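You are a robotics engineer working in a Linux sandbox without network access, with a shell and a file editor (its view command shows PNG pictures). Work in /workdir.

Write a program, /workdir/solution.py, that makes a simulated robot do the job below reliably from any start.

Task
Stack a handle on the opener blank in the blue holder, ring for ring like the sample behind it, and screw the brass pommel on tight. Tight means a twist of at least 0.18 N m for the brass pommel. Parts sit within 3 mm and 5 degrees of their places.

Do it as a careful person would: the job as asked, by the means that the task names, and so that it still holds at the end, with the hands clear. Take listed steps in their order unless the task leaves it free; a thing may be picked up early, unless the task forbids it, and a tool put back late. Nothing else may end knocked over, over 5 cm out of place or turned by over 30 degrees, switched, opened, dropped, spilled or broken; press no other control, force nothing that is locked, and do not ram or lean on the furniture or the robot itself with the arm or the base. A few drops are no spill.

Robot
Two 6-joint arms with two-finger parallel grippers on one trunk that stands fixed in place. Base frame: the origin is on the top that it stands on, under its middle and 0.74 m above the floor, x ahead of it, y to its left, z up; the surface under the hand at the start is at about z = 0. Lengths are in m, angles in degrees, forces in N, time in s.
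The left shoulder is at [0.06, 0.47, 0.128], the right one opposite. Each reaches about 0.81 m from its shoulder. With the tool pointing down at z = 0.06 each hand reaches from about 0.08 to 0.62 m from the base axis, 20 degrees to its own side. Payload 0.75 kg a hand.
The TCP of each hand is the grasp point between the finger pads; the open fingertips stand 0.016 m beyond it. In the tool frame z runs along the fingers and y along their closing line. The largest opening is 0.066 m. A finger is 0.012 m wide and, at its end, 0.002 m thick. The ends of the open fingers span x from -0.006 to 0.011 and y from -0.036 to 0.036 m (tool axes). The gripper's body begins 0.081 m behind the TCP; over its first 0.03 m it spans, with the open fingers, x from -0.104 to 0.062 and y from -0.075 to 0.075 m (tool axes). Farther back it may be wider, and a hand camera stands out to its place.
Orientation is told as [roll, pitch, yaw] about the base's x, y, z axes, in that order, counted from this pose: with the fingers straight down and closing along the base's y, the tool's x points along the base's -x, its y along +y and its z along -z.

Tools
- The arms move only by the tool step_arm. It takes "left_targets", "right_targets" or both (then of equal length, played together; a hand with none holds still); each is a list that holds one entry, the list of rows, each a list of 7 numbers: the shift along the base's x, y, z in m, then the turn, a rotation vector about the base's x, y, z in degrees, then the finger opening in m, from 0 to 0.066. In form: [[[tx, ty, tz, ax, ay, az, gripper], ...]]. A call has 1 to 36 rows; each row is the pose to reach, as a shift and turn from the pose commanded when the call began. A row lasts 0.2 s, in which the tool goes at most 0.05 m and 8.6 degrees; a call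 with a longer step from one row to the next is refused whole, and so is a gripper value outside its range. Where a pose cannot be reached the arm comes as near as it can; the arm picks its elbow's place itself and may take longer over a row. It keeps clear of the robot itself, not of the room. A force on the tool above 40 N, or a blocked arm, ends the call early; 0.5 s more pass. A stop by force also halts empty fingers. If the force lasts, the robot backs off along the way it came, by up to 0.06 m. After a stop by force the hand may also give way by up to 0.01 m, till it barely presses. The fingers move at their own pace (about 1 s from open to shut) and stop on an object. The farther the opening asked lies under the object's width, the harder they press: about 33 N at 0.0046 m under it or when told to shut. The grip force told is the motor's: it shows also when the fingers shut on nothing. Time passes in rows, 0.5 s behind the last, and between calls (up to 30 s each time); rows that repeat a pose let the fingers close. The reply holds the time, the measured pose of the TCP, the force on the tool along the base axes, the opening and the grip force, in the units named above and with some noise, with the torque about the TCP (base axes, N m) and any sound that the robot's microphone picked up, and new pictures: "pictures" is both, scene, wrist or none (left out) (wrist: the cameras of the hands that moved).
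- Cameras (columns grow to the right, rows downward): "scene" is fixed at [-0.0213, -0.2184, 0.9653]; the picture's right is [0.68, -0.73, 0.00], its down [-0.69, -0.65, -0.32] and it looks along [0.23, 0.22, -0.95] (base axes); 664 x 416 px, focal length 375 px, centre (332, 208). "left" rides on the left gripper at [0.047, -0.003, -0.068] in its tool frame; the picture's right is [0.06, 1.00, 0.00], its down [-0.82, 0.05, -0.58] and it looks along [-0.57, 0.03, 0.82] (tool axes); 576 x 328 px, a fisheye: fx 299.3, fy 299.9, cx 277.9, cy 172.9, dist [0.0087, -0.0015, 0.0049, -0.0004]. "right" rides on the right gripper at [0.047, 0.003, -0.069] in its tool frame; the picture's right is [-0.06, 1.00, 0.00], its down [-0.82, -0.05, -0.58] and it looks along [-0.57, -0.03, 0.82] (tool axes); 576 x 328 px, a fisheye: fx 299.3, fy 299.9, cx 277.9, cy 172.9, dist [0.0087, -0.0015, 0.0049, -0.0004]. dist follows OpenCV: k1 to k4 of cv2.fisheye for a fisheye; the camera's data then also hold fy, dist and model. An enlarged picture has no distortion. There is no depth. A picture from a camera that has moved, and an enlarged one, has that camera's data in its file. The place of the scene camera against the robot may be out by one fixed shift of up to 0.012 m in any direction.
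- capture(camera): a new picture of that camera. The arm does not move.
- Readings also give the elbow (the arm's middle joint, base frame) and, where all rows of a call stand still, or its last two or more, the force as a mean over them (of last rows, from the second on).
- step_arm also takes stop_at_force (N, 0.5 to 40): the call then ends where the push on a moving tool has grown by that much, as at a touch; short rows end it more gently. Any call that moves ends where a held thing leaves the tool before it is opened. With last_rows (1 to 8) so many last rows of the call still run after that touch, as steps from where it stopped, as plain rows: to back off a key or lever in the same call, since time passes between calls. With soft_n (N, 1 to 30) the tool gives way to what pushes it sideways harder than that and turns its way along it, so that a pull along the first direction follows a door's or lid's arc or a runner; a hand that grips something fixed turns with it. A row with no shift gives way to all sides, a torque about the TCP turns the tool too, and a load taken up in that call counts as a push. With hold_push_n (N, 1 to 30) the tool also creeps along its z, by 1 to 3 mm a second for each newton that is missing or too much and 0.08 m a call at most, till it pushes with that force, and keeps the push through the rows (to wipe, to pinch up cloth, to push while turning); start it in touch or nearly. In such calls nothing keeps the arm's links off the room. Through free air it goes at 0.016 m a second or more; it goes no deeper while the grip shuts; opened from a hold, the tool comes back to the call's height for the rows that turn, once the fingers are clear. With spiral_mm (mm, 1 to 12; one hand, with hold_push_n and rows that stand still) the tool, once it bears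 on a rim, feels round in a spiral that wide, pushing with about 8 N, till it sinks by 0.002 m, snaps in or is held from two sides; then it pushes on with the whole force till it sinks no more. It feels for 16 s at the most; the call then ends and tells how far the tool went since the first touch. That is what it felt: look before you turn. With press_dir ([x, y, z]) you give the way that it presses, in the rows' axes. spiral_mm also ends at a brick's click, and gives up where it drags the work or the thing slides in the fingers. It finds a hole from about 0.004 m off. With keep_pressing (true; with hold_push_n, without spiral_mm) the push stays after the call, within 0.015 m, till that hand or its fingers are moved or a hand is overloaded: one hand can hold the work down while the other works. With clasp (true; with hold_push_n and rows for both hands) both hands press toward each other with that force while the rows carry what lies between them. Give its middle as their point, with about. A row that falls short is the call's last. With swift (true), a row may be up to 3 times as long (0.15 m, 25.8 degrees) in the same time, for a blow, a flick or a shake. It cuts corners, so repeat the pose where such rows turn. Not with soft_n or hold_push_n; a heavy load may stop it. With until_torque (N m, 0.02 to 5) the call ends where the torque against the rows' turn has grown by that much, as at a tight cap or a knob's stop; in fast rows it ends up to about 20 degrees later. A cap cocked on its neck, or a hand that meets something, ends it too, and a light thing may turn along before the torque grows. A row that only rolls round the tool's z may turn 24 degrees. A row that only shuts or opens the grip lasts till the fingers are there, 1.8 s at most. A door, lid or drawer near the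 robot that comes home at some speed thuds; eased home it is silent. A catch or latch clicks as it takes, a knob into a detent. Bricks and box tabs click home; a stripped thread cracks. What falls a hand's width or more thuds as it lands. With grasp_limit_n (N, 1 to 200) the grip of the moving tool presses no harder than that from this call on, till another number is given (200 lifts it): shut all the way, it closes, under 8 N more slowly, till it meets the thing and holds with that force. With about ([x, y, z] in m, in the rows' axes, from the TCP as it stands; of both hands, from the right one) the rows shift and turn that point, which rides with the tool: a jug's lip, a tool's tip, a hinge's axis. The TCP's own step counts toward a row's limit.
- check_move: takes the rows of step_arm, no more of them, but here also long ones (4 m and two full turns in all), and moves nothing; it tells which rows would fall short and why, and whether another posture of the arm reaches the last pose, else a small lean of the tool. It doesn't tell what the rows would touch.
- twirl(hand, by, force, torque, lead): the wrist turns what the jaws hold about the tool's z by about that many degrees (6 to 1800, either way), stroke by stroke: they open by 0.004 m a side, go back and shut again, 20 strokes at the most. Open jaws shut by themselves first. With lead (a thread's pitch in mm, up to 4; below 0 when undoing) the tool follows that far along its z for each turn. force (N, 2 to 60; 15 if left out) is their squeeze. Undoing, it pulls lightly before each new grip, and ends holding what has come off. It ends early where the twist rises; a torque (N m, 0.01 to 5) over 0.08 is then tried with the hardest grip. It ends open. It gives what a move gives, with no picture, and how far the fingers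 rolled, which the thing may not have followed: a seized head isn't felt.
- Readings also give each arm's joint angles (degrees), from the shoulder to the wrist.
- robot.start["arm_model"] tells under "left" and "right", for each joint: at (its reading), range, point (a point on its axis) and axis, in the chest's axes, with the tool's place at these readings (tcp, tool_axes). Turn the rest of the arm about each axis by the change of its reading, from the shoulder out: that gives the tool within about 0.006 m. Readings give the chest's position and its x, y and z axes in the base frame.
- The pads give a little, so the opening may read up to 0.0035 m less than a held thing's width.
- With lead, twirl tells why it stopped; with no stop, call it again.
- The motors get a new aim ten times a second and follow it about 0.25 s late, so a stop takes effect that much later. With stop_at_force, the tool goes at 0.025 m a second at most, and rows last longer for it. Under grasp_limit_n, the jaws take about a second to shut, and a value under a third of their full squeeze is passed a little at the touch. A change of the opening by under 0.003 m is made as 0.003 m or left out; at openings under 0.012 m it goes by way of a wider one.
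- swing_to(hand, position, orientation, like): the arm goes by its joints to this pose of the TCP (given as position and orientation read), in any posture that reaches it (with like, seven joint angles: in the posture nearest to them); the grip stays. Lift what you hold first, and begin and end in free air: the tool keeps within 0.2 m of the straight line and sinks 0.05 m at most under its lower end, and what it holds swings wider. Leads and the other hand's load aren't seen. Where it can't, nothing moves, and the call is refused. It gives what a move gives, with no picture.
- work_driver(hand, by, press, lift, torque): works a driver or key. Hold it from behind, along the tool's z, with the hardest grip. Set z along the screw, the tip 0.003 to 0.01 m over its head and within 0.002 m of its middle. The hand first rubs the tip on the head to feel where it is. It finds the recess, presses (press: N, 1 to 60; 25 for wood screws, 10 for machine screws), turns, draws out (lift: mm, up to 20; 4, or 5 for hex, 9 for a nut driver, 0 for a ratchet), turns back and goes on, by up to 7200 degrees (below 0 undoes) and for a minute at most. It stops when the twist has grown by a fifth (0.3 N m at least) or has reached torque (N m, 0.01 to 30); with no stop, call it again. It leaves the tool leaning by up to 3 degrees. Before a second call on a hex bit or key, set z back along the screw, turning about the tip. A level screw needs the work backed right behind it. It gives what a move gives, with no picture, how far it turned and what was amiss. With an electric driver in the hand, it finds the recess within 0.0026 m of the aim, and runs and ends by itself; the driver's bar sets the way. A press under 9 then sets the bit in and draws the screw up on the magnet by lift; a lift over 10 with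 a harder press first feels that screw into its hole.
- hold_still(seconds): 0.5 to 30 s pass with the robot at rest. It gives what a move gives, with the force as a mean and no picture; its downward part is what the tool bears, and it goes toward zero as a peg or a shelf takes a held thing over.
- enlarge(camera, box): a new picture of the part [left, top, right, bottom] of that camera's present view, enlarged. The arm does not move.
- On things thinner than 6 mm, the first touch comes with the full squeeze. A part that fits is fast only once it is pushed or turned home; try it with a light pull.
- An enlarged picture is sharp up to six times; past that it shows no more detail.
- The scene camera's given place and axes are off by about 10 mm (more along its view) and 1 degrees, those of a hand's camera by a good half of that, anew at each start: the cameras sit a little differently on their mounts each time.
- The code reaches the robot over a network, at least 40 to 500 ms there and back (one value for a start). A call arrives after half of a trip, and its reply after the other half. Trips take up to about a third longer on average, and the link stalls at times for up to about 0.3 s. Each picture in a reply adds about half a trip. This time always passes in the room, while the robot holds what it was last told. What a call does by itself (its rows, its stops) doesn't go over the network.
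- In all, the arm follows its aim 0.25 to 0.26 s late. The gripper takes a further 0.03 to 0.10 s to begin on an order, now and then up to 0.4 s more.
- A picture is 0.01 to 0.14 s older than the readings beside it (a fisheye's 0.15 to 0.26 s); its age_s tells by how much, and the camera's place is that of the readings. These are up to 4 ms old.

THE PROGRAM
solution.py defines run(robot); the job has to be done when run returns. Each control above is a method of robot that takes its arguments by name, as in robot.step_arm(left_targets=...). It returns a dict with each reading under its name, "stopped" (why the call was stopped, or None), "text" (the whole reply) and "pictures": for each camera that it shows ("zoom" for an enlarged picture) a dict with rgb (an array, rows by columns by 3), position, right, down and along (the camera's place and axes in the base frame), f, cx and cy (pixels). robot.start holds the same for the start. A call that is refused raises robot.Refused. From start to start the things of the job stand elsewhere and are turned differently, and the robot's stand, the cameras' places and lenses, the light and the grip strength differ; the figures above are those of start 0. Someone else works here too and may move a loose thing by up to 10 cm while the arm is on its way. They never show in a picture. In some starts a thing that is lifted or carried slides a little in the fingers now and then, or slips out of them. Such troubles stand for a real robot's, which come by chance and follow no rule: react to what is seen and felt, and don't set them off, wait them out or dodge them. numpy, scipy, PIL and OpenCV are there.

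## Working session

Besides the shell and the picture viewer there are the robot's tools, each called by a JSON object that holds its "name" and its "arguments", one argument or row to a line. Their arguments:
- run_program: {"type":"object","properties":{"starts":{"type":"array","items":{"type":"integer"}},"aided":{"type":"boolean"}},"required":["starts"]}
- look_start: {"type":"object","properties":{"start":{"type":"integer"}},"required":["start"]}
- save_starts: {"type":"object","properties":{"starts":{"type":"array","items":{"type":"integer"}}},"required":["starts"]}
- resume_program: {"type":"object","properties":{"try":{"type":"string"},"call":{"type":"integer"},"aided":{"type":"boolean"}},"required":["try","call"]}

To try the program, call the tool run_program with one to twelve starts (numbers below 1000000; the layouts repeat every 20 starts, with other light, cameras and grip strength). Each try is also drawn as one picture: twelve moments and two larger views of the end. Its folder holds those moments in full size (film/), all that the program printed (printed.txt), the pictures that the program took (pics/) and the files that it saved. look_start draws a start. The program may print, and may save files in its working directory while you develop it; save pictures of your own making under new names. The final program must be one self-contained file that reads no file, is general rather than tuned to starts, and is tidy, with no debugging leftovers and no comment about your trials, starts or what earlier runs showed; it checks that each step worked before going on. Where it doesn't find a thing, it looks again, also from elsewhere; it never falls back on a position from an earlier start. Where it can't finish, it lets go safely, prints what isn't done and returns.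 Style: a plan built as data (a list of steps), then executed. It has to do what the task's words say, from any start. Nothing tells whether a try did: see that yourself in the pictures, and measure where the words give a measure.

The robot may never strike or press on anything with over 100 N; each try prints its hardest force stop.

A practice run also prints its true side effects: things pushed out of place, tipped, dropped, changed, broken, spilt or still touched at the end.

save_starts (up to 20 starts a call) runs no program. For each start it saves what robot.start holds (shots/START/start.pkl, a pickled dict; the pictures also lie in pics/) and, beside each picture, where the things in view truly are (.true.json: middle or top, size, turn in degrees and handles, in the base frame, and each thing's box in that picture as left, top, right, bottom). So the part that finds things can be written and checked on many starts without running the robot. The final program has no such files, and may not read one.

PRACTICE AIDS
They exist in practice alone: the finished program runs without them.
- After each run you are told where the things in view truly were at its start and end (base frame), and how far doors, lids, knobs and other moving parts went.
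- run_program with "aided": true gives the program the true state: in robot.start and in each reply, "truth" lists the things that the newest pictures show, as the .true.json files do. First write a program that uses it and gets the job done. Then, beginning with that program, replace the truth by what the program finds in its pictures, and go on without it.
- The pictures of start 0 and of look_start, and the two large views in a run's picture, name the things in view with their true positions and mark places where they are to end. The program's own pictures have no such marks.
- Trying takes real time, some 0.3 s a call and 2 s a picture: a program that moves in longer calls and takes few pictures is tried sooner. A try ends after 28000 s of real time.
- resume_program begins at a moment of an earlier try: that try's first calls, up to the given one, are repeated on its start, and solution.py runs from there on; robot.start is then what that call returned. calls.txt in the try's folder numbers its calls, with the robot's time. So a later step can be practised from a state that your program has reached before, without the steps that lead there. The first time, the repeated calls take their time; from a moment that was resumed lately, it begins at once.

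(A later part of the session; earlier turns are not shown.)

```bash
cd /workdir; cat src/p4*.py src/p5*.py src/p6*.py
```

```text
# ---------------------------------------------------------------- what the things look like

RADIUS = 0.013
POMMEL, SLEEVE = "brass pommel", "maple sleeve"
HEIGHT = {
    "brass ferrule": 0.011, "black spacer": 0.005, "white spacer": 0.005, "red spacer": 0.005,
    "blue spacer": 0.005, "green spacer": 0.005, "yellow spacer": 0.005, "copper ring": 0.005,
    "leather washer": 0.009, SLEEVE: 0.020, POMMEL: 0.018,
}
METALS = ("brass ferrule", "copper ring", POMMEL)

BOARD_HALF, BOARD_TOP, PEDESTAL_TOP = 0.087, 0.009, 0.017
PEGS = np.array([(x, y, PEDESTAL_TOP) for x, y in product((-0.058, 0, 0.058), repeat=2)])
SHOULDER_TOP, ROD_TOP = 0.076, 0.1915

# A tone is a hue in degrees, a saturation and a log brightness against the table's.
# Each surface has a range of each: glare makes it paler and brighter.
ANY_HUE = (-60, 300)
SURFACES = {
    "table": ((80, 150), (0.11, 0.3), (-0.4, 0.25)),
    "wood": ((27, 37), (0.2, 0.45), (0.4, 0.8)),
    "holder": ((203, 213), (0.35, 0.65), (-0.3, 0.4)),
    "brass": ((35, 42), (0.5, 0.95), (0.1, 0.65)),
    "pale": (ANY_HUE, (0, 0.13), (0.05, 1)),
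    "grey": (ANY_HUE, (0, 0.1), (-0.8, -0.1)),
    "dark": (ANY_HUE, (0, 0.3), (-3, -1.05)),
}
FACES = {
    "brass ferrule": ((35, 40), (0.1, 0.92), (0.33, 0.8)),
    "black spacer": (ANY_HUE, (0, 0.25), (-1.1, -0.15)),
    "white spacer": (ANY_HUE, (0, 0.12), (0.58, 0.9)),
    "red spacer": ((3, 10), (0.42, 0.95), (0.48, 0.8)),
    "blue spacer": ((211, 218), (0.35, 0.85), (0.35, 0.62)),
    "green spacer": ((112, 130), (0.24, 0.6), (0.28, 0.5)),
    "yellow spacer": ((38, 42), (0.45, 0.8), (0.62, 0.9)),
    "copper ring": ((19, 25), (0.12, 0.85), (0.4, 0.86)),
    "leather washer": ((19, 24), (0.5, 0.76), (-0.1, 0.3)),
    SLEEVE: ((30, 35), (0.2, 0.4), (0.52, 0.8)),
    POMMEL: ((35, 41), (0.45, 0.87), (0.25, 0.68)),
}
FLANKS = {
    "brass ferrule": ((34, 49), (0.8, 1), (-0.3, 0.6)),
    "black spacer": (ANY_HUE, (0, 0.62), (-2, -0.6)),
    "white spacer": (ANY_HUE, (0, 0.32), (0.15, 0.9)),
    "red spacer": ((4, 13), (0.75, 1), (-0.35, 0.65)),
    "blue spacer": ((209, 227), (0.3, 0.95), (-0.6, 0.45)),
    "green spacer": ((82, 130), (0.48, 0.85), (-0.8, 0.4)),
    "yellow spacer": ((38, 44), (0.62, 0.9), (0.4, 0.85)),
    "copper ring": ((21, 28), (0.62, 0.92), (0.15, 0.62)),
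    "leather washer": ((21, 26), (0.64, 0.84), (-1.1, 0)),
    SLEEVE: ((32, 38), (0.38, 0.78), (-0.45, 0.8)),
    POMMEL: ((35, 59), (0.55, 1), (-0.8, 0.6)),
}
POMMEL_BASE = ((33, 42), (0.05, 0.95), (0.1, 0.85))
ANY_SIDE = {kind: [(min(face[0], flank[0]), max(face[1], flank[1])) for face, flank in zip(FACES[kind], FLANKS[kind])]
            for kind in HEIGHT}
# Tones that give a part away from afar, and those of the table, the holder and the wood in light or shade.
PATCHES = {**ANY_SIDE, "white spacer": (ANY_HUE, (0, 0.14), (0.45, 0.9)), "brass ferrule": ANY_SIDE[POMMEL],
           "copper ring": ((19, 27), (0.5, 0.92), (0.25, 0.86))}
GROUNDS = (((60, 160), (0.11, 0.5), (-1.3, 0.25)), ((195, 211), (0.3, 0.8), (-2, 0.4)),
           ((27, 38), (0.2, 0.62), (-0.7, 0.8)))
# The usual colours of the table and of the flanks in a finished handle, where the metals mirror the table.
TABLE_COLOUR = np.array([82, 100, 79])
STACKED_COLOURS = {
    "brass ferrule": (105, 78, 8), "black spacer": (27, 25, 22), "white spacer": (200, 197, 188),
    "red spacer": (167, 20, 3), "blue spacer": (12, 80, 145), "green spacer": (45, 120, 42),
    "yellow spacer": (220, 160, 12), "copper ring": (113, 60, 13), "leather washer": (87, 46, 19),
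    SLEEVE: (188, 154, 103), POMMEL: (129, 96, 18),
}


def tone_of(rgb, level):
    hsv = cv2.cvtColor(np.float32(rgb).reshape(-1, 1, 3) + 4, cv2.COLOR_RGB2HSV).reshape(np.shape(rgb))
    return np.stack([(hsv[..., 0] + 60) % 360 - 60, hsv[..., 1], np.log(hsv[..., 2].clip(1)) - level], -1)


def outside(values, low, high):
    return np.abs(values - np.clip(values, low, high))


def misfit(tones, ranges):
    """How far these tones lie outside a surface's ranges; the hue of a pale tone says little."""
    hue, saturation, brightness = (outside(tones[..., k], *ranges[k]) for k in range(3))
    hue = np.radians(np.minimum(hue, 70)) * tones[..., 1]
    return (hue / 0.03) ** 2 + (saturation / 0.05) ** 2 + (brightness / 0.1) ** 2


def table_pixels(view):
    """Colours from a wide picture that belong to the table top."""
    colours = view.image[::3, ::3]
    tones = tone_of(colours, 0)
    green = (np.abs(tones[..., 0] - 130) < 50) & (tones[..., 1] > 0.08)
    return colours[green if green.any() else ~green]


def table_level(view):
    """Log brightness of the table top in a wide picture."""
    return float(np.median(tone_of(table_pixels(view), 0)[:, 2]))


def part_outline(kind):
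    half, rim = HEIGHT[kind] / 2, RADIUS - 0.00004
    if kind == POMMEL:
        dome = [(0.0129, 0.001), (0.0125, 0.003), (0.0117, 0.0047), (0.0098, 0.0066), (0.007, 0.008), (0.0035, 0.0088)]
        profile, creases = [(0.003, 0.001 - half), (0.0038, -half), (0.0128, -half), *dome, (0, half)], (1, 2)
    else:
        upper = [(rim, half - 0.0005), (rim - 0.0005, half), (0.0043, half), (0.0033, half - 0.001)]
        profile = [(0.0033, 0), *[(r, -z) for r, z in upper[::-1]], *upper, (0.0033, 0)]
        creases = (2, 3, 4, 5, 6, 7)

    def outline(eye):
        points, tangents = turned_outline(profile, eye, 0.001, creases)
        keep = (np.hypot(*points.T[:2]) > 0.006) | (points[:, 2] * np.sign(eye[2]) > 0)
        return points[keep], tangents[keep]
    return outline


def tip_outline(bare):
    """The rod's threaded end, of which this length stands out of the stack."""
    profile = [(0, -0.03), (0.00285, -0.03), (0.00285, -0.0106), (0.003, -0.0104), (0.003, -0.0015), (0.002, 0), (0, 0)]

    def outline(eye):
        points, tangents = turned_outline(profile, eye, 0.0005, creases=(2, 5), count=40)
        keep = points[:, 2] > -min(0.022, bare - 0.001)
        return points[keep], tangents[keep]
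    return outline


def board_outline(eye):
    return box_outline((-BOARD_HALF, -BOARD_HALF, 0), (BOARD_HALF, BOARD_HALF, BOARD_TOP), eye, 0.003)


def holder_outline(eye):
    return join([box_outline((-0.03, -0.05, 0), (0.03, 0.05, 0.008), eye, 0.002),
                 box_outline((-0.015, -0.031, 0.008), (0.015, 0.031, 0.03), eye, 0.002)])


def sample_outline(eye):
    label = [(-0.0356, -0.05, 0.003), (-0.0356, 0.05, 0.003), (-0.0284, 0.05, 0.03), (-0.0284, -0.05, 0.03)]
    return join([*(segment(label[k - 1], label[k], 0.003) for k in range(4)),
                 box_outline((0.0305, -0.04, 0.008), (0.0335, 0.04, 0.223), eye, 0.004),
                 turned_outline([(0, SHOULDER_TOP), (RADIUS, SHOULDER_TOP), (RADIUS, 0.19)], eye, 0.002)])


def lattice(xs, ys, zs):
    return np.array(list(product(xs, ys, zs)), float)


def rim(half_x, half_y, z):
    steps = (-0.8, -0.4, 0, 0.4, 0.8)
    return np.vstack([lattice((-half_x, half_x), np.multiply(steps, half_y), [z]),
                      lattice(np.multiply(steps, half_x), (-half_y, half_y), [z])])


@dataclass(frozen=True)
class Fixture:
    """A large thing: its edges, and groups of points with the surfaces that may show there."""
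    name: str
    outline: object
    symmetry_deg: int
    pattern: tuple
    least_score: float


BOARD = Fixture("board", board_outline, 90, (
    (rim(0.08, 0.08, BOARD_TOP), ("wood",)),
    (lattice((-0.029, 0.029), (-0.029, 0.029), [BOARD_TOP]), ("wood",)),
    (rim(0.098, 0.098, BOARD_TOP), ("table", "holder", "pale"))), 0.42)
HOLDER = Fixture("holder", holder_outline, 180, (
    (rim(0.024, 0.044, 0.008), ("holder",)),
    (rim(0.039, 0.059, 0.008), ("table", "wood", "pale"))), 0.45)
SAMPLE = Fixture("sample", sample_outline, 360, (
    (lattice([-0.032], (-0.044, -0.038, 0.038, 0.044), [0.016]), ("pale",)),
    (lattice((-0.005, 0.008), (-0.042, -0.036, 0.036, 0.042), [0.008]), ("dark",)),
    (lattice([0.03], (-0.032, -0.024, 0.024, 0.032), (0.1, 0.15, 0.21)), ("pale", "grey")),
    (lattice([0.03], (-0.05, 0.05), (0.1, 0.15, 0.21)), ("table", "wood", "dark")),
    (lattice((-0.005, 0.005), (-0.005, 0.005), [0.19]), ("brass", "wood"))), 0.3)


# ---------------------------------------------------------------- finding things in a picture

WORK_AREA = np.array([(-0.25, -0.6), (0.75, 0.6)])


class Grid:
    """A grid on the table onto which pictures are laid out flat."""

    def __init__(self, area, cell):
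        self.low, self.cell = area[0], cell
        self.xs, self.ys = (np.arange(low, high, cell) for low, high in area.T)

    def pixels(self, view, z):
        x, y = np.meshgrid(self.xs, self.ys, indexing="ij")
        return view.project(np.stack([x, y, np.full_like(x, z)], -1))

    def point(self, index, z):
        return np.r_[self.low + self.cell * np.array(index), z]


def find_fixture(view, level, fixture, count=1, near=None):
    """Poses of up to count such fixtures that the picture shows, best first; if a pose is given, only like it."""
    grid, border = Grid(WORK_AREA, 0.004), 36
    tones = tone_of(view.image, level)
    surfaces = np.argmin([misfit(tones, ranges) for ranges in SURFACES.values()], axis=0)
    layers = {}
    for points, names in fixture.pattern:
        wanted = np.isin(surfaces, [list(SURFACES).index(name) for name in names]).astype(np.float32)
        for z in np.unique(points[:, 2]):
            pixels = grid.pixels(view, z)
            layer = view.sample(pixels, wanted)[..., 0] * view.shows(pixels)
            layers[names, z] = np.pad(cv2.GaussianBlur(layer, (0, 0), 0.8), border)
    yaws = np.radians(np.arange(0, fixture.symmetry_deg, 6 if fixture.symmetry_deg < 360 else 10))
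    if near is not None:
        yaws = np.radians(heading(near[1][:, 0]) + np.arange(-42, 43, 6))
    rows, columns = len(grid.xs), len(grid.ys)
    scores = np.ones((len(yaws), rows, columns), np.float32)
    for score, yaw in zip(scores, yaws):
        for points, names in fixture.pattern:
            cells = np.round(points @ turn(UP * yaw).T / grid.cell).astype(int) + border
            score *= sum(layers[names, z][i:i + rows, j:j + columns]
                         for (i, j, _), z in zip(cells, points[:, 2])) / len(points)
    if near is not None:
        scores *= np.hypot(grid.xs[:, None] - near[0][0], grid.ys - near[0][1]) < 0.12
    found = []
    while len(found) < count and scores.max() > fixture.least_score:
        k, i, j = np.unravel_index(scores.argmax(), scores.shape)
        found.append(standing(*grid.point((i, j), 0)[:2], yaws[k]))
        scores[:, max(0, i - 30):i + 30, max(0, j - 30):j + 30] = 0
    return found


# ---------------------------------------------------------------- the arm

class Setback(Exception):
    """A step went wrong in a way that another attempt may mend."""


class Halt(Setback):
    """A move ended early, or without its load."""


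class Impasse(Setback):
    """Further attempts would be in vain."""


WIDE_OPEN = 0.066
FINGERTIP = 0.0158
COMFORT = np.radians([(-165, 165), (-95, 64), (23, 168), (-150, 150), (10, 121), (-165, 165)])


def finger_section(back):
    """A finger's extent this far behind its tip: least x, most x and thickness."""
    return -0.0016 - 0.113 * back, 0.0092 + 0.197 * back, 0.002 + 0.42 * back


def finger_points(gap, side):
    points = []
    for back in (0, 0.006, 0.014, 0.024, 0.036, 0.05, 0.066):
        low, high, thick = finger_section(back)
        points.append(lattice(np.linspace(low, high, 3), side * (gap / 2 + np.array([0, thick])), [FINGERTIP - back]))
    return np.vstack(points)


def finger_outline(gap):
    lines = []
    for side in (-1, 1):
        near, far = (np.array([x, side * gap / 2, FINGERTIP]) for x in finger_section(0)[1::-1])
        lines += [segment(near, near + [0.0059, side * 0.0133, -0.03], 0.0015), segment(near, far, 0.001),
                  segment(far, far + [-0.0034, 0, -0.03], 0.0015)]
    return lambda eye: join(lines)


# Balls (x, y, z, radius) in the tool's frame round the rail, the cameras and the wrist.
GRIPPER_BALLS = np.array(
    [(x, y, -0.1, 0.024) for x in (-0.012, 0.012) for y in np.linspace(-0.056, 0.056, 5)]
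    + [(0.048, 0, -0.078, 0.018), (0.045, 0, -0.1, 0.02), (-0.05, 0, -0.108, 0.03), (-0.08, 0, -0.108, 0.03),
       (-0.095, 0, -0.135, 0.032), (-0.05, 0, -0.15, 0.032)]
    + [(0, 0, z, 0.043) for z in (-0.14, -0.17, -0.2)])


class Arm:
    """One arm with its camera. It learns how far it truly stands from its readings."""

    # Joint offsets, shoulder shift, link lengths, and the camera's shift and turn.
    ERROR_SPREAD = np.r_[np.radians([1.5] * 6), [0.003] * 3, [0.002] * 2, [0.0005] * 3, np.radians([0.3] * 3)]

    def __init__(self, robot, side):
        self.robot, self.side = robot, side
        model = robot.start["arm_model"][side]
        self.told = self.linkage = Linkage.from_model(model, np.array(robot.start["chest position"]))
        axes, points = np.array(model["axis"])[JOINTS], np.array(model["point"])[JOINTS]
        self.senses = np.sign([axes[0, 2], 1, 1, axes[3] @ (points[4] - points[2]), 1, axes[5] @ model["tool_axes"][2]])
        self.opening = WIDE_OPEN
        self.load = None
        self.drift = np.zeros(3)
        self.rod_drift = None
        self.knocks = 0
        self.read(robot.start)
        self.aim = self.told.forward(self.q)
        self.lens = View(robot.start["pictures"][side])
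        self.level = table_level(self.lens)
        self.mount = self.seat = compose(invert(self.told.forward(self.q)), self.lens.pose)
        self.home = self.told.inverse((self.told.shoulder + [0.22, 0, 0.18], TOOL_DOWN))

    def read(self, reply):
        q = np.radians(reply[f"{self.side}_joint angles"])[JOINTS] * self.senses
        rest = reply[f"{self.side}_position"] - self.told.forward(q)[0]
        self.q = q + np.linalg.pinv(self.told.jacobian(q, ORIGIN[0])[:3]) @ rest
        self.gap = reply[f"{self.side}_finger_gap"]
        self.twist = -float(reply[f"{self.side}_wrist_torque"] @ self.told.forward(self.q)[1][:, 2])

    def with_errors(self, errors):
        told = self.told
        return (replace(told, offsets=errors[:6], shoulder=told.shoulder + errors[6:9],
                        upper=told.upper + errors[9], fore=told.fore + errors[10]),
                nudged(self.seat, errors[11:]))

    def seat_camera(self, view):
        """Find the camera's true place on the gripper from the open fingers in its picture."""
        view.pose, fingers = self.mount, finger_outline(self.gap)
        starts = [view.align(fingers, shifted(ORIGIN, depth * self.mount[1][:, 2]), 0.018)[0]
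                  for depth in np.arange(-0.016, 0.017, 0.004)]
        best = best_of(view.fit(fingers, pose, [0.01] * 3 + [0.005] * 3) for pose in starts)
        if best.support < 0.5:
            return False
        self.mount = self.seat = compose(invert(best.pose), self.mount)
        return True

    @property
    def tool(self):
        return self.linkage.forward(self.q)

    @property
    def camera(self):
        return compose(self.tool, self.mount)

    @property
    def parked(self):
        return np.abs(self.q - self.home).max() < np.radians(12)

    def bearing(self, point):
        return heading(point - self.linkage.shoulder)

    @staticmethod
    def can_take(q):
        return ((q > COMFORT[:, 0]) & (q < COMFORT[:, 1])).all(-1)

    def body(self, q, gap, load=None):
        """Balls that make up the arm at these joint angles: their centres and radii."""
        fingers = np.vstack([finger_points(gap, side) for side in (-1, 1)])
        balls = np.vstack([np.c_[fingers, np.zeros(len(fingers))], GRIPPER_BALLS,
                           *([] if load is None else [np.r_[load.pose[0], 0.016]])])
        elbow, wrist, axes = self.linkage.frames(np.atleast_2d(q))
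        hand = wrist[:, None] + (balls[:, :3] + self.linkage.hand * UP) @ axes.transpose(0, 2, 1)
        links = elbow[:, None] + np.linspace(0, 0.8, 5)[:, None] * (wrist - elbow)[:, None]
        return np.concatenate([hand, links], 1), np.r_[balls[:, 3], [0.05] * 5]

    def look(self, point, half_width):
        """An enlarged picture round a point, this many camera pixels to each side."""
        self.lens.pose = self.camera
        centre = np.clip(self.lens.project(point), half_width, self.lens.size - half_width)
        box = [int(edge) for edge in (*(centre - half_width), *(centre + half_width))]
        return self.view(self.robot.enlarge(camera=self.side, box=box)["pictures"]["zoom"])

    def view(self, picture):
        view = View(picture, self.camera)
        for side in (-1, 1):
            view.cover(place(self.tool, finger_points(self.gap, side)[:36]), 0)
        return view

    def trail(self, q):
        """How far beyond each joint its aim has to lie to move it down, and up, against weight and friction."""
        _, wrist, axes = self.told.frames(q)
        out = np.array([np.cos(q[0]), np.sin(q[0]), 0])
        hand = self.told.hand * axes[:, 2] @ out
        reach = (wrist - self.told.shoulder) @ out + hand / 2
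        sag = [0, 0.18 - 3.2 * reach, -0.33, 0, 0.03 - 2.2 * hand, 0]
        slack = [0.14, 0.31 + 1.62 * reach, 0.45, 0.12, 0.2 + 0.7 * abs(hand), 0.13]
        return np.radians(sag + np.outer((-1, 1), slack))

    def anchor(self):
        """Give the arm a known aim, at which it stays where it is."""
        aim = self.told.forward(self.q + self.trail(self.q).mean(0))
        angles = Rotation.from_matrix(aim[1] @ TOOL_DOWN).as_euler("xyz", degrees=True)
        like = np.insert(np.degrees(self.q * self.senses), 2, 0)
        self.aim = self.told.forward(self.q)
        with suppress(self.robot.Refused):
            reply = self.robot.swing_to(hand=self.side, position=aim[0].tolist(), orientation=angles.tolist(),
                                        like=like.tolist())
            self.read(reply)
            self.aim = self.told.forward(self.q) if reply["stopped"] else aim

    def send(self, rows, **limits):
        """Play rows of shifts and turns that count from the present aim."""
        targets = [[*map(float, row[:3]), *map(float, np.degrees(row[3:])), self.opening] for row in rows]
        reply = self.robot.step_arm(**{f"{self.side}_targets": [targets]}, **limits)
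        self.aim = nudged(self.aim, rows[-1])
        self.read(reply)
        if reply["stopped"]:
            self.anchor()
            self.knocks += "force" in reply["stopped"]
            raise (Halt if self.knocks < 6 else Impasse)(reply["stopped"])
        if self.load is not None and self.gap < 0.02:
            raise Halt(f"the {self.load.kind} has left the fingers")

    def play(self, path, hold=0, insist=0.0):
        """Go through these joint angles, a row each; a joint that stuck gets up to insist more of a lead."""
        path = [*path, *[path[-1]] * hold]
        q, lead = self.q, self.told.inverse(self.aim) - self.q
        while path:
            rows = [np.zeros(6)]
            while path and len(rows) < 32 and norm(rows[-1][3:]) < 2.5:
                target = path.pop(0)
                down, up = self.trail(target)
                down, up = lead.clip(down - insist, down), lead.clip(up, up + insist)
                q, lead = target, np.clip(lead + (target - q) * (up - down) / np.radians(0.08), down, up)
                row = difference(self.told.forward(q + lead), self.aim)
                step = row - rows[-1]
                pieces = int(max(norm(step[:3]) / 0.048, norm(step[3:]) / np.radians(8.3))) + 1
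                rows += list(np.linspace(rows[-1], row, pieces + 1)[1:])
            self.send(rows[1:])

    def roll(self, angle, pace_deg, **limits):
        """Turn the last joint alone, by at most this much a row."""
        count = int(np.degrees(abs(angle)) / pace_deg) + 1
        self.send(np.linspace(np.zeros(6), np.r_[0, 0, 0, angle * self.aim[1][:, 2]], count + 1)[1:], **limits)

    def paced(self, dense, step):
        """Joint angles a row apart along a closely given way, easing off at both ends."""
        positions, axes = self.linkage.forward(dense)
        turns = np.linalg.norm(turn_of(axes[1:] @ axes[:-1].transpose(0, 2, 1)), axis=1)
        shifts = np.linalg.norm(np.diff(positions, axis=0), axis=1)
        effort = np.max([shifts, turns / 3.1, np.abs(np.diff(dense, axis=0)).max(1) / 3.75], axis=0) / step
        clock = np.r_[0, np.cumsum(effort + 1e-9)]
        paces = np.r_[0.5, np.ones(max(0, int(np.ceil(clock[-1] - 1.3)))), 0.55, 0.25]
        times = np.cumsum(paces) / paces.sum() * clock[-1]
        return np.stack([np.interp(times, clock, joint) for joint in dense.T], 1)

    def slide(self, *goals, step=0.012):
        """Take the tool through these poses in straight lines."""
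        poses = [nudged(start, share * difference(goal, start))
                 for start, goal in zip([self.tool, *goals], goals) for share in np.linspace(0, 1, 9)]
        self.play(self.paced(np.array([self.linkage.inverse(pose) for pose in poses]), step))

    def steer(self, goal, point):
        """A short step that puts a point of the tool right; it spares the stiff shoulder a small turn."""
        change = self.linkage.inverse(goal) - self.q
        lead = self.told.inverse(self.aim) - self.q - self.trail(self.q).mean(0)
        if abs(change[1]) < np.radians(0.8 if change[1] * lead[1] <= 0 else 0.15):
            weight = np.array([1, 1, 0.5, 0.04, 0.04, 0.04])
            slope = self.linkage.jacobian(self.q, point) * weight[:, None] * [1, 0, 1, 1, 1, 1]
            wanted = np.r_[place(goal, point) - place(self.tool, point), turn_of(goal[1] @ self.tool[1].T)]
            change = np.linalg.lstsq(slope, wanted * weight, rcond=None)[0]
        self.play([self.q + change], insist=np.radians(0.25))

    def miss(self, goal, point):
        return place(self.tool, point) - place(goal, point)

    def settle(self, goal, point, sideways, upward):
        """Steer until a point of the tool is this near its goal; tell whether it is."""
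        for attempt in range(7):
            miss, lenience = self.miss(goal, point), 1 + 0.15 * attempt
            if norm(miss[:2]) < sideways * lenience and abs(miss[2]) < upward * lenience:
                return True
            if attempt < 6:
                self.steer(goal, point)
        return False

    def jaws(self, opening):
        self.opening = opening
        self.send([np.zeros(6)])

    def lifted(self, q, height):
        """The nearest joint angles with the tool at least this high."""
        position, axes = self.linkage.forward(q)
        if position[2] >= height:
            return q
        inward = unit((self.linkage.shoulder - position) * [1, 1, 0])
        for back in np.arange(0, 0.15, 0.015):
            raised = self.linkage.inverse((np.r_[position[:2], height] + back * inward, axes))
            if raised[2] > np.radians(32):
                break
        return raised if self.can_take(raised) else q
```

```bash
cd /workdir; cat src/p7*.py
```

```text
# ---------------------------------------------------------------- what stands on the table

UPRIGHT_SPREAD, FREE_SPREAD = [0.01, 0.01, 0.004, 0.01, 0.01, 0.001], [0.01] * 3 + [0.2] * 3
# The robot's mast leans back: how far ahead it reaches, up to which height.
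MAST_STEPS = ((0.025, 0.19), (-0.005, 0.26), (-0.03, 1))


@dataclass(eq=False)
class Part:
    """A ring or the pommel: its middle and axis, how badly each kind would explain it, and whether it has moved."""
    kind: str
    pose: tuple
    doubt: dict = field(default_factory=dict)
    strayed: bool = False

    @property
    def axis(self):
        return self.pose[1][:, 2]

    @property
    def level(self):
        return (self.axis[2] if self.kind == POMMEL else abs(self.axis[2])) > 0.995

    @property
    def half_height(self):
        upright = abs(self.axis[2])
        return HEIGHT[self.kind] / 2 * upright + RADIUS * np.sqrt(max(0, 1 - upright ** 2))

    @property
    def top(self):
        return self.pose[0][2] + self.half_height


def block(pose, half_x, half_y, top, rounding=0.0, forward=0.0):
    """An obstacle that stands on the table: a box with rounded corners."""
    x, y, _ = place(pose, [forward, 0, 0])
    return x, y, np.radians(heading(pose[1][:, 0])), half_x - rounding, half_y - rounding, rounding, top


def post(point, radius, top):
    return block(standing(*point[:2]), radius, radius, top, radius)


def corners(pose, half_x, half_y, top, forward=0.0):
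    return place(pose, lattice((forward - half_x, forward + half_x), (-half_y, half_y), (0, top)))


class Bench:
    """All that is known of the things on the table."""

    def __init__(self, shoulders):
        self.shoulders = shoulders
        self.boards, self.parts, self.stacked = [], [], []
        self.holder = self.sample = None

    @property
    def tip(self):
        return self.holder[0] + ROD_TOP * UP

    @property
    def stack_top(self):
        return SHOULDER_TOP + sum(HEIGHT[kind] for kind in self.stacked)

    @property
    def stock(self):
        return [*self.stacked, *(part.kind for part in self.parts)]

    def parts_of(self, kind):
        return [part for part in self.parts if part.kind == kind]

    def note(self, part):
        """Add a part that was seen, together with what earlier looks at that place showed."""
        for known in [known for known in self.parts if norm((known.pose[0] - part.pose[0])[:2]) < 0.022]:
            self.parts.remove(known)
            least = min(known.doubt.values())
            part.doubt = {kind: doubt + 0.7 * min(known.doubt[kind] - least, 12) for kind, doubt in part.doubt.items()}
        part.kind = min(part.doubt, key=part.doubt.get)
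        self.parts.append(part)

    def supports(self, point, within):
        """Heights at which a part may rest whose place is this point, give or take so much."""
        heights = set()
        for board in self.boards:
            local = place(invert(board), point)
            inside = BOARD_HALF - np.abs(local[:2]).max()
            from_peg = np.linalg.norm((PEGS - local)[:, :2], axis=1).min()
            if from_peg < 0.007 + within:
                heights.add(PEDESTAL_TOP)
            if inside > -within and from_peg > 0.015 - within:
                heights.add(BOARD_TOP)
            if inside > within:
                return sorted(heights)
        return sorted(heights | {0.0})

    def on_board(self, point):
        return 0.0 not in self.supports(point, 0.002)

    def resting_height(self, kind, centre):
        """The height nearest this one at which the middle of a level part may be."""
        heights = np.array(self.supports(centre, 0.006)) + HEIGHT[kind] / 2
        return heights[np.abs(heights - centre[2]).argmin()]

    def obstacles(self, without=None):
        solids = [block(ORIGIN, 5, 5, 0), post(ORIGIN[0], 0.05, 0.11)]
        solids += [block(ORIGIN, 0.15, 0.028, top, 0.028, front - 0.15) for front, top in MAST_STEPS]
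        for shoulder in self.shoulders:
            foot = standing(*shoulder[:2])
            solids += [block(foot, 0.16, 0.105, 0.03, 0.06, -0.055), post(shoulder, 0.075, 0.16)]
        for board in self.boards:
            solids.append(block(board, BOARD_HALF, BOARD_HALF, BOARD_TOP))
            solids += [post(peg, 0.007, 0.021) for peg in place(board, PEGS)
                       if without is None or norm((peg - without.pose[0])[:2]) > 0.004]
        if self.holder is not None:
            solids += [block(self.holder, 0.03, 0.05, 0.01), block(self.holder, 0.015, 0.031, 0.03),
                       block(self.holder, 0.006, 0.022, 0.066), post(self.tip, RADIUS + 0.001, self.stack_top),
                       post(self.tip, 0.004, ROD_TOP)]
        if self.sample is not None:
            solids += [block(self.sample, 0.037, 0.05, 0.032), post(self.sample[0], 0.022, 0.203),
                       block(self.sample, 0.004, 0.04, 0.225, forward=0.032), block(self.sample, 1, 2, 2, forward=1.27)]
        for part in self.parts:
            if part is not without:
                solids.append(post(part.pose[0], RADIUS if part.level else 0.016, part.top))
        return np.array(solids)

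    def cover(self, view, farthest=9.0):
        """Mark what the tall things within this depth hide in a picture."""
        boxes = [corners(ORIGIN, 0.045, 0.045, 0.06),
                 *(corners(standing(*shoulder[:2]), 0.1, 0.1, 0.04) for shoulder in self.shoulders)]
        if self.holder is not None:
            boxes.append(corners(self.holder, 0.016, 0.018, self.stack_top + 0.003))
        if self.sample is not None:
            boxes += [corners(self.sample, 0.036, 0.05, 0.03), corners(self.sample, 0.024, 0.04, 0.225, 0.01)]
        for box in boxes:
            view.cover(box, 2, farthest)


def clearance(body, obstacles):
    """The least distance between each set of balls and the obstacles."""
    centres, radii = body
    least = np.full(len(centres), 0.1)
    low, high = centres.min((0, 1)), centres.max((0, 1))
    for x, y, yaw, half_x, half_y, rounding, top in obstacles:
        span = np.hypot(half_x, half_y) + rounding + 0.08
        if top < low[2] - 0.08 or outside(np.array([x, y]), low[:2], high[:2]).max() > span:
            continue
        dx, dy = centres[..., 0] - x, centres[..., 1] - y
        along = np.abs(dx * np.cos(yaw) + dy * np.sin(yaw)) - half_x
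        across = np.abs(dy * np.cos(yaw) - dx * np.sin(yaw)) - half_y
        distance = beyond(beyond(along, across) - rounding, centres[..., 2] - top) - radii
        least = np.minimum(least, distance.min(1))
    return least


def beyond(a, b):
    """Signed distance from a corner, given the signed distances from its two faces."""
    return np.hypot(np.maximum(a, 0), np.maximum(b, 0)) + np.minimum(np.maximum(a, b), 0)


class Overhead:
    """A picture laid out flat round a point, a millimetre to the cell."""
    OFFSETS = np.stack(np.meshgrid(*[np.arange(-22, 23)] * 2, indexing="ij"), -1).astype(np.float32)
    DISTANCE = np.linalg.norm(OFFSETS, axis=2)

    def __init__(self, view, level, point, within):
        self.grid, self.z = Grid(np.array([point[:2] - within, point[:2] + within]), 0.001), point[2]
        pixels = self.grid.pixels(view, self.z)
        self.image = view.sample(pixels, cv2.GaussianBlur(view.image, (0, 0), max(0.3, 0.0004 * view.scale(point))))
        self.shown, self.tones = view.shows(pixels), tone_of(self.image, level)

    def mean(self, image, low, high):
        """At each cell, an image's mean between these distances from it."""
        band = np.float32((self.DISTANCE > low) & (self.DISTANCE < high))
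        return cv2.filter2D(np.float32(image), -1, band / band.sum(), borderType=cv2.BORDER_CONSTANT)

    def roundness(self):
        grain = edge_grain(self.image, 0.9) * self.shown[..., None]
        band = np.exp(-0.5 * (self.DISTANCE - 12.7) ** 2)
        stamp = doubled(unit(self.OFFSETS[..., ::-1])) * band[..., None] / band.sum()
        return sum(cv2.filter2D(grain[..., k], -1, stamp[..., k], borderType=cv2.BORDER_CONSTANT) for k in (0, 1))

    def peaks(self, score, least):
        spots = []
        while score.max() > least:
            i, j = np.unravel_index(score.argmax(), score.shape)
            spots.append(self.grid.point((i, j), self.z))
            cv2.circle(score, (int(j), int(i)), 21, 0, -1)
        return spots

    def spot_parts(self):
        """Places that show something round and of the colour of a part's face."""
        table, wood = (misfit(self.tones, SURFACES[name]) for name in ("table", "wood"))
        colour = 0
        for kind in HEIGHT:
            ground = np.minimum(9, table if kind == SLEEVE else np.minimum(table, wood + 1))
            member = self.shown * (0.5 + 0.5 * np.tanh((ground - misfit(self.tones, FACES[kind])) / 2))
            apart = 1 - 0.55 * self.mean(member + ~self.shown, 16, 22)
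            if kind == SLEEVE:
                apart = 0.25 + 0.75 * self.mean(self.shown & (table < wood), 16, 22)
            colour = np.maximum(colour, self.mean(member, 4.5, 10.5) * apart)
        return self.peaks(colour + self.roundness(), 0.85)

    def spot_colour(self, kind):
        """Places that show a patch of this kind's colour and of about its size, the likeliest first."""
        grounds = GROUNDS[:-1] if kind == SLEEVE else GROUNDS
        ground = np.min([misfit(self.tones, ranges) for ranges in grounds], axis=0)
        member = self.shown & (misfit(self.tones, PATCHES[kind]) < np.minimum(4, ground - 0.5))
        return self.peaks(self.mean(member, -1, 11) - 2 * self.mean(member, 17, 22), 0.2)


def tone_at(view, level, pose, points):
    """The middling tone of those of these points of a body that the picture shows."""
    pixels = view.project(place(pose, points))
    shown = view.shows(pixels)
    return tone_of(np.median(view.sample(pixels)[shown if shown.any() else ~shown], axis=0), level)


def face_tone(view, level, pose, z):
    return tone_at(view, level, pose, np.vstack([circle(radius, z) for radius in (0.0065, 0.0085, 0.0105)]))


def lit_misfit(view, point, tone, ranges):
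    """The misfit of a tone seen at a point; a hand close by may shade it, which darkens and deepens it."""
    shadows = (0, 0.3, 0.6) if view.is_close_to(point) else (0,)
    return min(misfit(tone + [0, -0.3 * shadow, shadow], ranges) + 7 * shadow for shadow in shadows)


def colour_doubt(view, level, kind, pose):
    """How unlike this kind's the face, the hole and the flank of a part at this pose look."""
    height, eye = HEIGHT[kind], place(invert(pose), view.pose[0])
    domed = kind == POMMEL and eye[2] > 0
    top = np.sign(eye[2]) * height * (0.35 if domed else 0.5)
    face = face_tone(view, level, pose, top)
    if kind == POMMEL and unit(eye)[2] < -0.5:
        return 2 + min(misfit(face, POMMEL_BASE), 25)
    hole = min(tone_at(view, level, pose, circle(radius, top))[2] for radius in (0.0015, 0.0022, 0.0028, 0.0034))
    shade = (-0.25, 9) if domed else (-9, -0.8) if height > 0.01 else (-9, 9 if "black" in kind else -0.25)
    wall = np.vstack([circle(RADIUS, share * height) for share in (-0.2, 0, 0.2)])
    flank = tone_at(view, level, pose, wall[wall[:, :2] @ unit(eye[:2]) > 0.7 * RADIUS])
    slant, scale = abs(unit(eye)[2]), view.scale(pose[0])
    faces, flanks = (FACES[kind], FLANKS[kind]) if abs(pose[1][2, 2]) > 0.95 else [ANY_SIDE[kind]] * 2
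    of_face = min(lit_misfit(view, pose[0], face, faces), 25) + min((outside(hole - face[2], *shade) / 0.1) ** 2, 9)
    of_flank = min(lit_misfit(view, pose[0], flank, flanks), 16)
    return min(1, 2 * slant) * of_face + min(1, np.sqrt(1 - slant ** 2) * height * scale / 4) ** 2 * of_flank


def on_sight(view, point, z):
    """The point at height z that lies in line with this one in the picture."""
    sight = point - view.pose[0]
    return view.pose[0] + sight * (z - view.pose[0][2]) / sight[2]


def edges_of(kind, view):
    """The view in which a part of this kind stands out best."""
    return view.yellowness if kind == POMMEL else view


def fit_doubt(view, level, kind, fit):
    return colour_doubt(view, level, kind, fit.pose) + 30 * (0.82 - fit.support) + 30 * (fit.seen < 0.6)


def identify(view, level, spot, bench):
    """Fit each likely kind of part, standing level on what is there, to a spot; return the best, or None."""
    face = face_tone(view, level, (spot, np.eye(3)), 0)
    unlike = {kind: lit_misfit(view, spot, face, FACES[kind]) for kind in HEIGHT}
    fits, doubt = {}, dict.fromkeys(HEIGHT, 40.0)
    for kind in sorted(HEIGHT, key=unlike.get)[:5]:
        edges, outline, height = edges_of(kind, view), part_outline(kind), HEIGHT[kind]
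        starts = []
        for support in (0.0, BOARD_TOP, PEDESTAL_TOP):
            middle = on_sight(view, spot, support + height - (0.007 if kind == POMMEL else 0)) * [1, 1, 0]
            if support in bench.supports(middle, 0.016 if view.is_close_to(spot) else 0.008):
                starts.append(edges.align(outline, (middle + (support + height / 2) * UP, np.eye(3)), 0.005))
        if starts and unlike[kind] < 25:
            pose = max(starts, key=lambda start: start[1])[0]
            fits[kind] = edges.fit(outline, pose, [0.01, 0.01, 0.003, 0.02, 0.02, 0.001])
            afloat = outside(fits[kind].pose[0][2] - pose[0][2], -0.005, 0.005)
            doubt[kind] = fit_doubt(view, level, kind, fits[kind]) + min(6, 1500 * afloat)
    kind = min(doubt, key=doubt.get)
    return Part(kind, (fits[kind].pose[0], np.eye(3)), doubt) if doubt[kind] < 13 else None


def upturned(view, kind, centre):
    """The fit of a pommel that stands on its dome near this place, or None."""
    if kind != POMMEL:
        return None
    fit = best_of(view.yellowness.fits_near(part_outline(kind), (centre, TOOL_DOWN), UPRIGHT_SPREAD, 0.008))
    return fit if fit.support > 0.6 else None


def find_any_way_up(view, level, kind, centre, within):
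    """A part of this kind near this place, however it lies, or None; it lies level unless its edges say otherwise."""
    edges, outline = edges_of(kind, view), part_outline(kind)
    cones = [(0, 1), (21, 8), (43, 10), (66, 12), (90, 16)] + [(115, 12), (145, 8), (180, 1)] * (kind == POMMEL)
    starts = [edges.align(outline, (centre, turn(UP * 2 * np.pi * k / count) @ turn([0, np.radians(tilt), 0])), within)
              for tilt, count in cones for k in range(count)]
    fits = [edges.fit(outline, pose, FREE_SPREAD) for pose, _ in sorted(starts, key=lambda start: -start[1])[:6]]
    fit = min(fits, key=lambda fit: fit_doubt(view, level, kind, fit))
    axis = fit.pose[1][:, 2]
    axis = axis if kind == POMMEL or axis[2] > 0 else -axis
    over = upturned(view, kind, fit.pose[0])
    flat = over or best_of(edges.fits_near(outline, (fit.pose[0], np.eye(3)), UPRIGHT_SPREAD, 0.004))
    up = -UP if over else UP
    if flat.support > fit.support - 0.09 or degrees_between(axis, up) < 7 or over and axis[2] > 0:
        fit, axis = flat, up
    doubt = fit_doubt(view, level, kind, fit)
    if fit.support < 0.55 or fit.weaker_half < 0.38 or doubt > 20:
        return None
    return Part(kind, (fit.pose[0], swing(UP, axis)), {**dict.fromkeys(HEIGHT, 40.0), kind: doubt})


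def find_stray(view, level, kind, point, *others):
    """A part of this kind, however it lies, at a patch of its colour near a point or at another place; or None."""
    spots = [spot for spot in Overhead(view, level, point, 0.055).spot_colour(kind) if norm(spot - point) < 0.03]
    parts = (find_any_way_up(view, level, kind, start, 0.008) for start in (*spots[:2], *others))
    return min(filter(None, parts), key=lambda part: part.doubt[kind], default=None)


def confirm_level(view, part):
    """The pose of a part that a close picture shows lying level, or None."""
    edges, outline = edges_of(part.kind, view), part_outline(part.kind)
    fit = best_of(edges.fits_near(outline, part.pose, UPRIGHT_SPREAD, 0.003, (0.005, -0.005)))
    free = edges.fit(outline, fit.pose, FREE_SPREAD)
    enough = 0.7 if part.kind == POMMEL else 0.55
    if fit.support < enough or degrees_between(free.pose[1][:, 2], UP) > 7 or upturned(view, part.kind, fit.pose[0]):
        return None
    return fit.pose[0], np.eye(3)


def has_face_of(view, level, kind, pose, rivals=()):
    """Whether the top of a part at this pose has this kind's colour, shaded or not, rather than a rival kind's."""
    face = face_tone(view, level, pose, HEIGHT[kind] * (0.35 if kind == POMMEL else 0.5))
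    return (min(misfit(face + [0, 0, shadow], FACES[kind]) for shadow in (0, 0.25, 0.5)) < 30
            and all(misfit(face, FACES[kind]) <= misfit(face, FACES[rival]) for rival in rivals))


def tops_stack(view, level, kind, bench, drift=0):
    """Whether the picture shows one more ring, of this kind, lying on the stack."""
    middle = bench.holder[0] + drift + (bench.stack_top + HEIGHT[kind] / 2) * UP
    fit = best_of(view.fits_near(part_outline(kind), (middle, np.eye(3)), UPRIGHT_SPREAD, 0.008))
    miss = fit.pose[0] - middle
    return (fit.support > 0.62 and norm(miss[:2]) < 0.008 and abs(miss[2]) < 0.0045
            and has_face_of(view, level, kind, fit.pose, bench.stacked[-1:] if HEIGHT[kind] < 0.006 else ()))


def unrolled(view, pose, heights):
    """The front of an upright handle, laid out flat: a row of colours for each of these heights."""
    eye = place(invert(pose), view.pose[0])
    angle, z = np.meshgrid(np.arctan2(eye[1], eye[0]) + np.linspace(-0.8, 0.8, 25), heights)
    return view.sample(view.project(place(pose, np.stack([RADIUS * np.cos(angle), RADIUS * np.sin(angle), z], -1))))


def unlikeness(colours, kind):
    """How unlike the flank of this kind of part each of these colours is."""
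    tones, usual = tone_of(colours + 25, 0), tone_of(np.add(STACKED_COLOURS[kind], 25), 0)
    hue, saturation, brightness = (tones - usual).T
    hue = 2 * np.sin(np.radians(hue) / 2) * np.sqrt(tones[:, 1] * usual[1])
    gloss = 0.55 if kind in METALS else 0.25
    return np.log1p((hue / 0.07) ** 2 + (saturation / 0.14) ** 2 + (brightness / gloss) ** 2)


def readings_of(front, heights):
    """The likely ways to read a handle's front by its colours and seams: doubts, and kinds from the bottom up."""
    unlike = {kind: unlikeness(np.median(front, axis=1), kind) for kind in HEIGHT}
    change = np.median(np.linalg.norm(np.gradient(np.log(front + 15), axis=0), axis=2), axis=1)
    seamless = 15 * np.clip(1.25 - cv2.dilate(change, np.ones(3)).ravel() / 0.06, 0, 1)
    broken = np.clip(change / 0.05 - 1, 0, 2)
    begun = [{(): ((z - SHOULDER_TOP - 0.001) / 0.0012) ** 2} if z < SHOULDER_TOP + 0.005 else {} for z in heights]
    for row, z in enumerate(heights):
        for kinds, (kind, height) in product(sorted(begun[row], key=begun[row].get)[:2], HEIGHT.items()):
            rows, read = round(height / (heights[1] - heights[0])), (*kinds, kind)
            doubt = begun[row][kinds] + seamless[row] * bool(kinds)
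            if kind == POMMEL and abs(z - ROD_TOP + 0.008) < 0.0055:
                yield doubt + 20 * unlike[kind][row + 3:row + 20].mean() + broken[row + 4:row + 16].sum(), read
            elif kind != POMMEL and row + rows + 1 < len(heights):
                doubt += rows * unlike[kind][row + 2:row + rows - 3].mean() + broken[row + 4:row + rows - 4].sum()
                for slip in (-1, 0, 1):
                    ends = begun[row + rows + slip]
                    ends[read] = min(ends.get(read, np.inf), doubt + 3 * abs(slip))


def read_handle(view, pose, stock):
    """The kinds of a finished handle's parts from the bottom up, most likely from this stock; None in doubt."""
    heights = np.arange(SHOULDER_TOP - 0.004, ROD_TOP + 0.012, 0.0005)
    gains = TABLE_COLOUR / np.median(table_pixels(view), axis=0).clip(1)
    front = unrolled(view, pose, heights) * gains ** 0.7 * gains[1] ** 0.3
    readings = sorted((doubt + 5 * sum((Counter(kinds) - Counter(stock)).values()), kinds)
                      for light in (0.8, 1, 1.25, 1.55) for doubt, kinds in readings_of(light * front, heights))
    doubt, kinds = readings[0]
    rival = next(other for other, read in readings if read != kinds)
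    return kinds if doubt < min(230, rival - 4) else None
```

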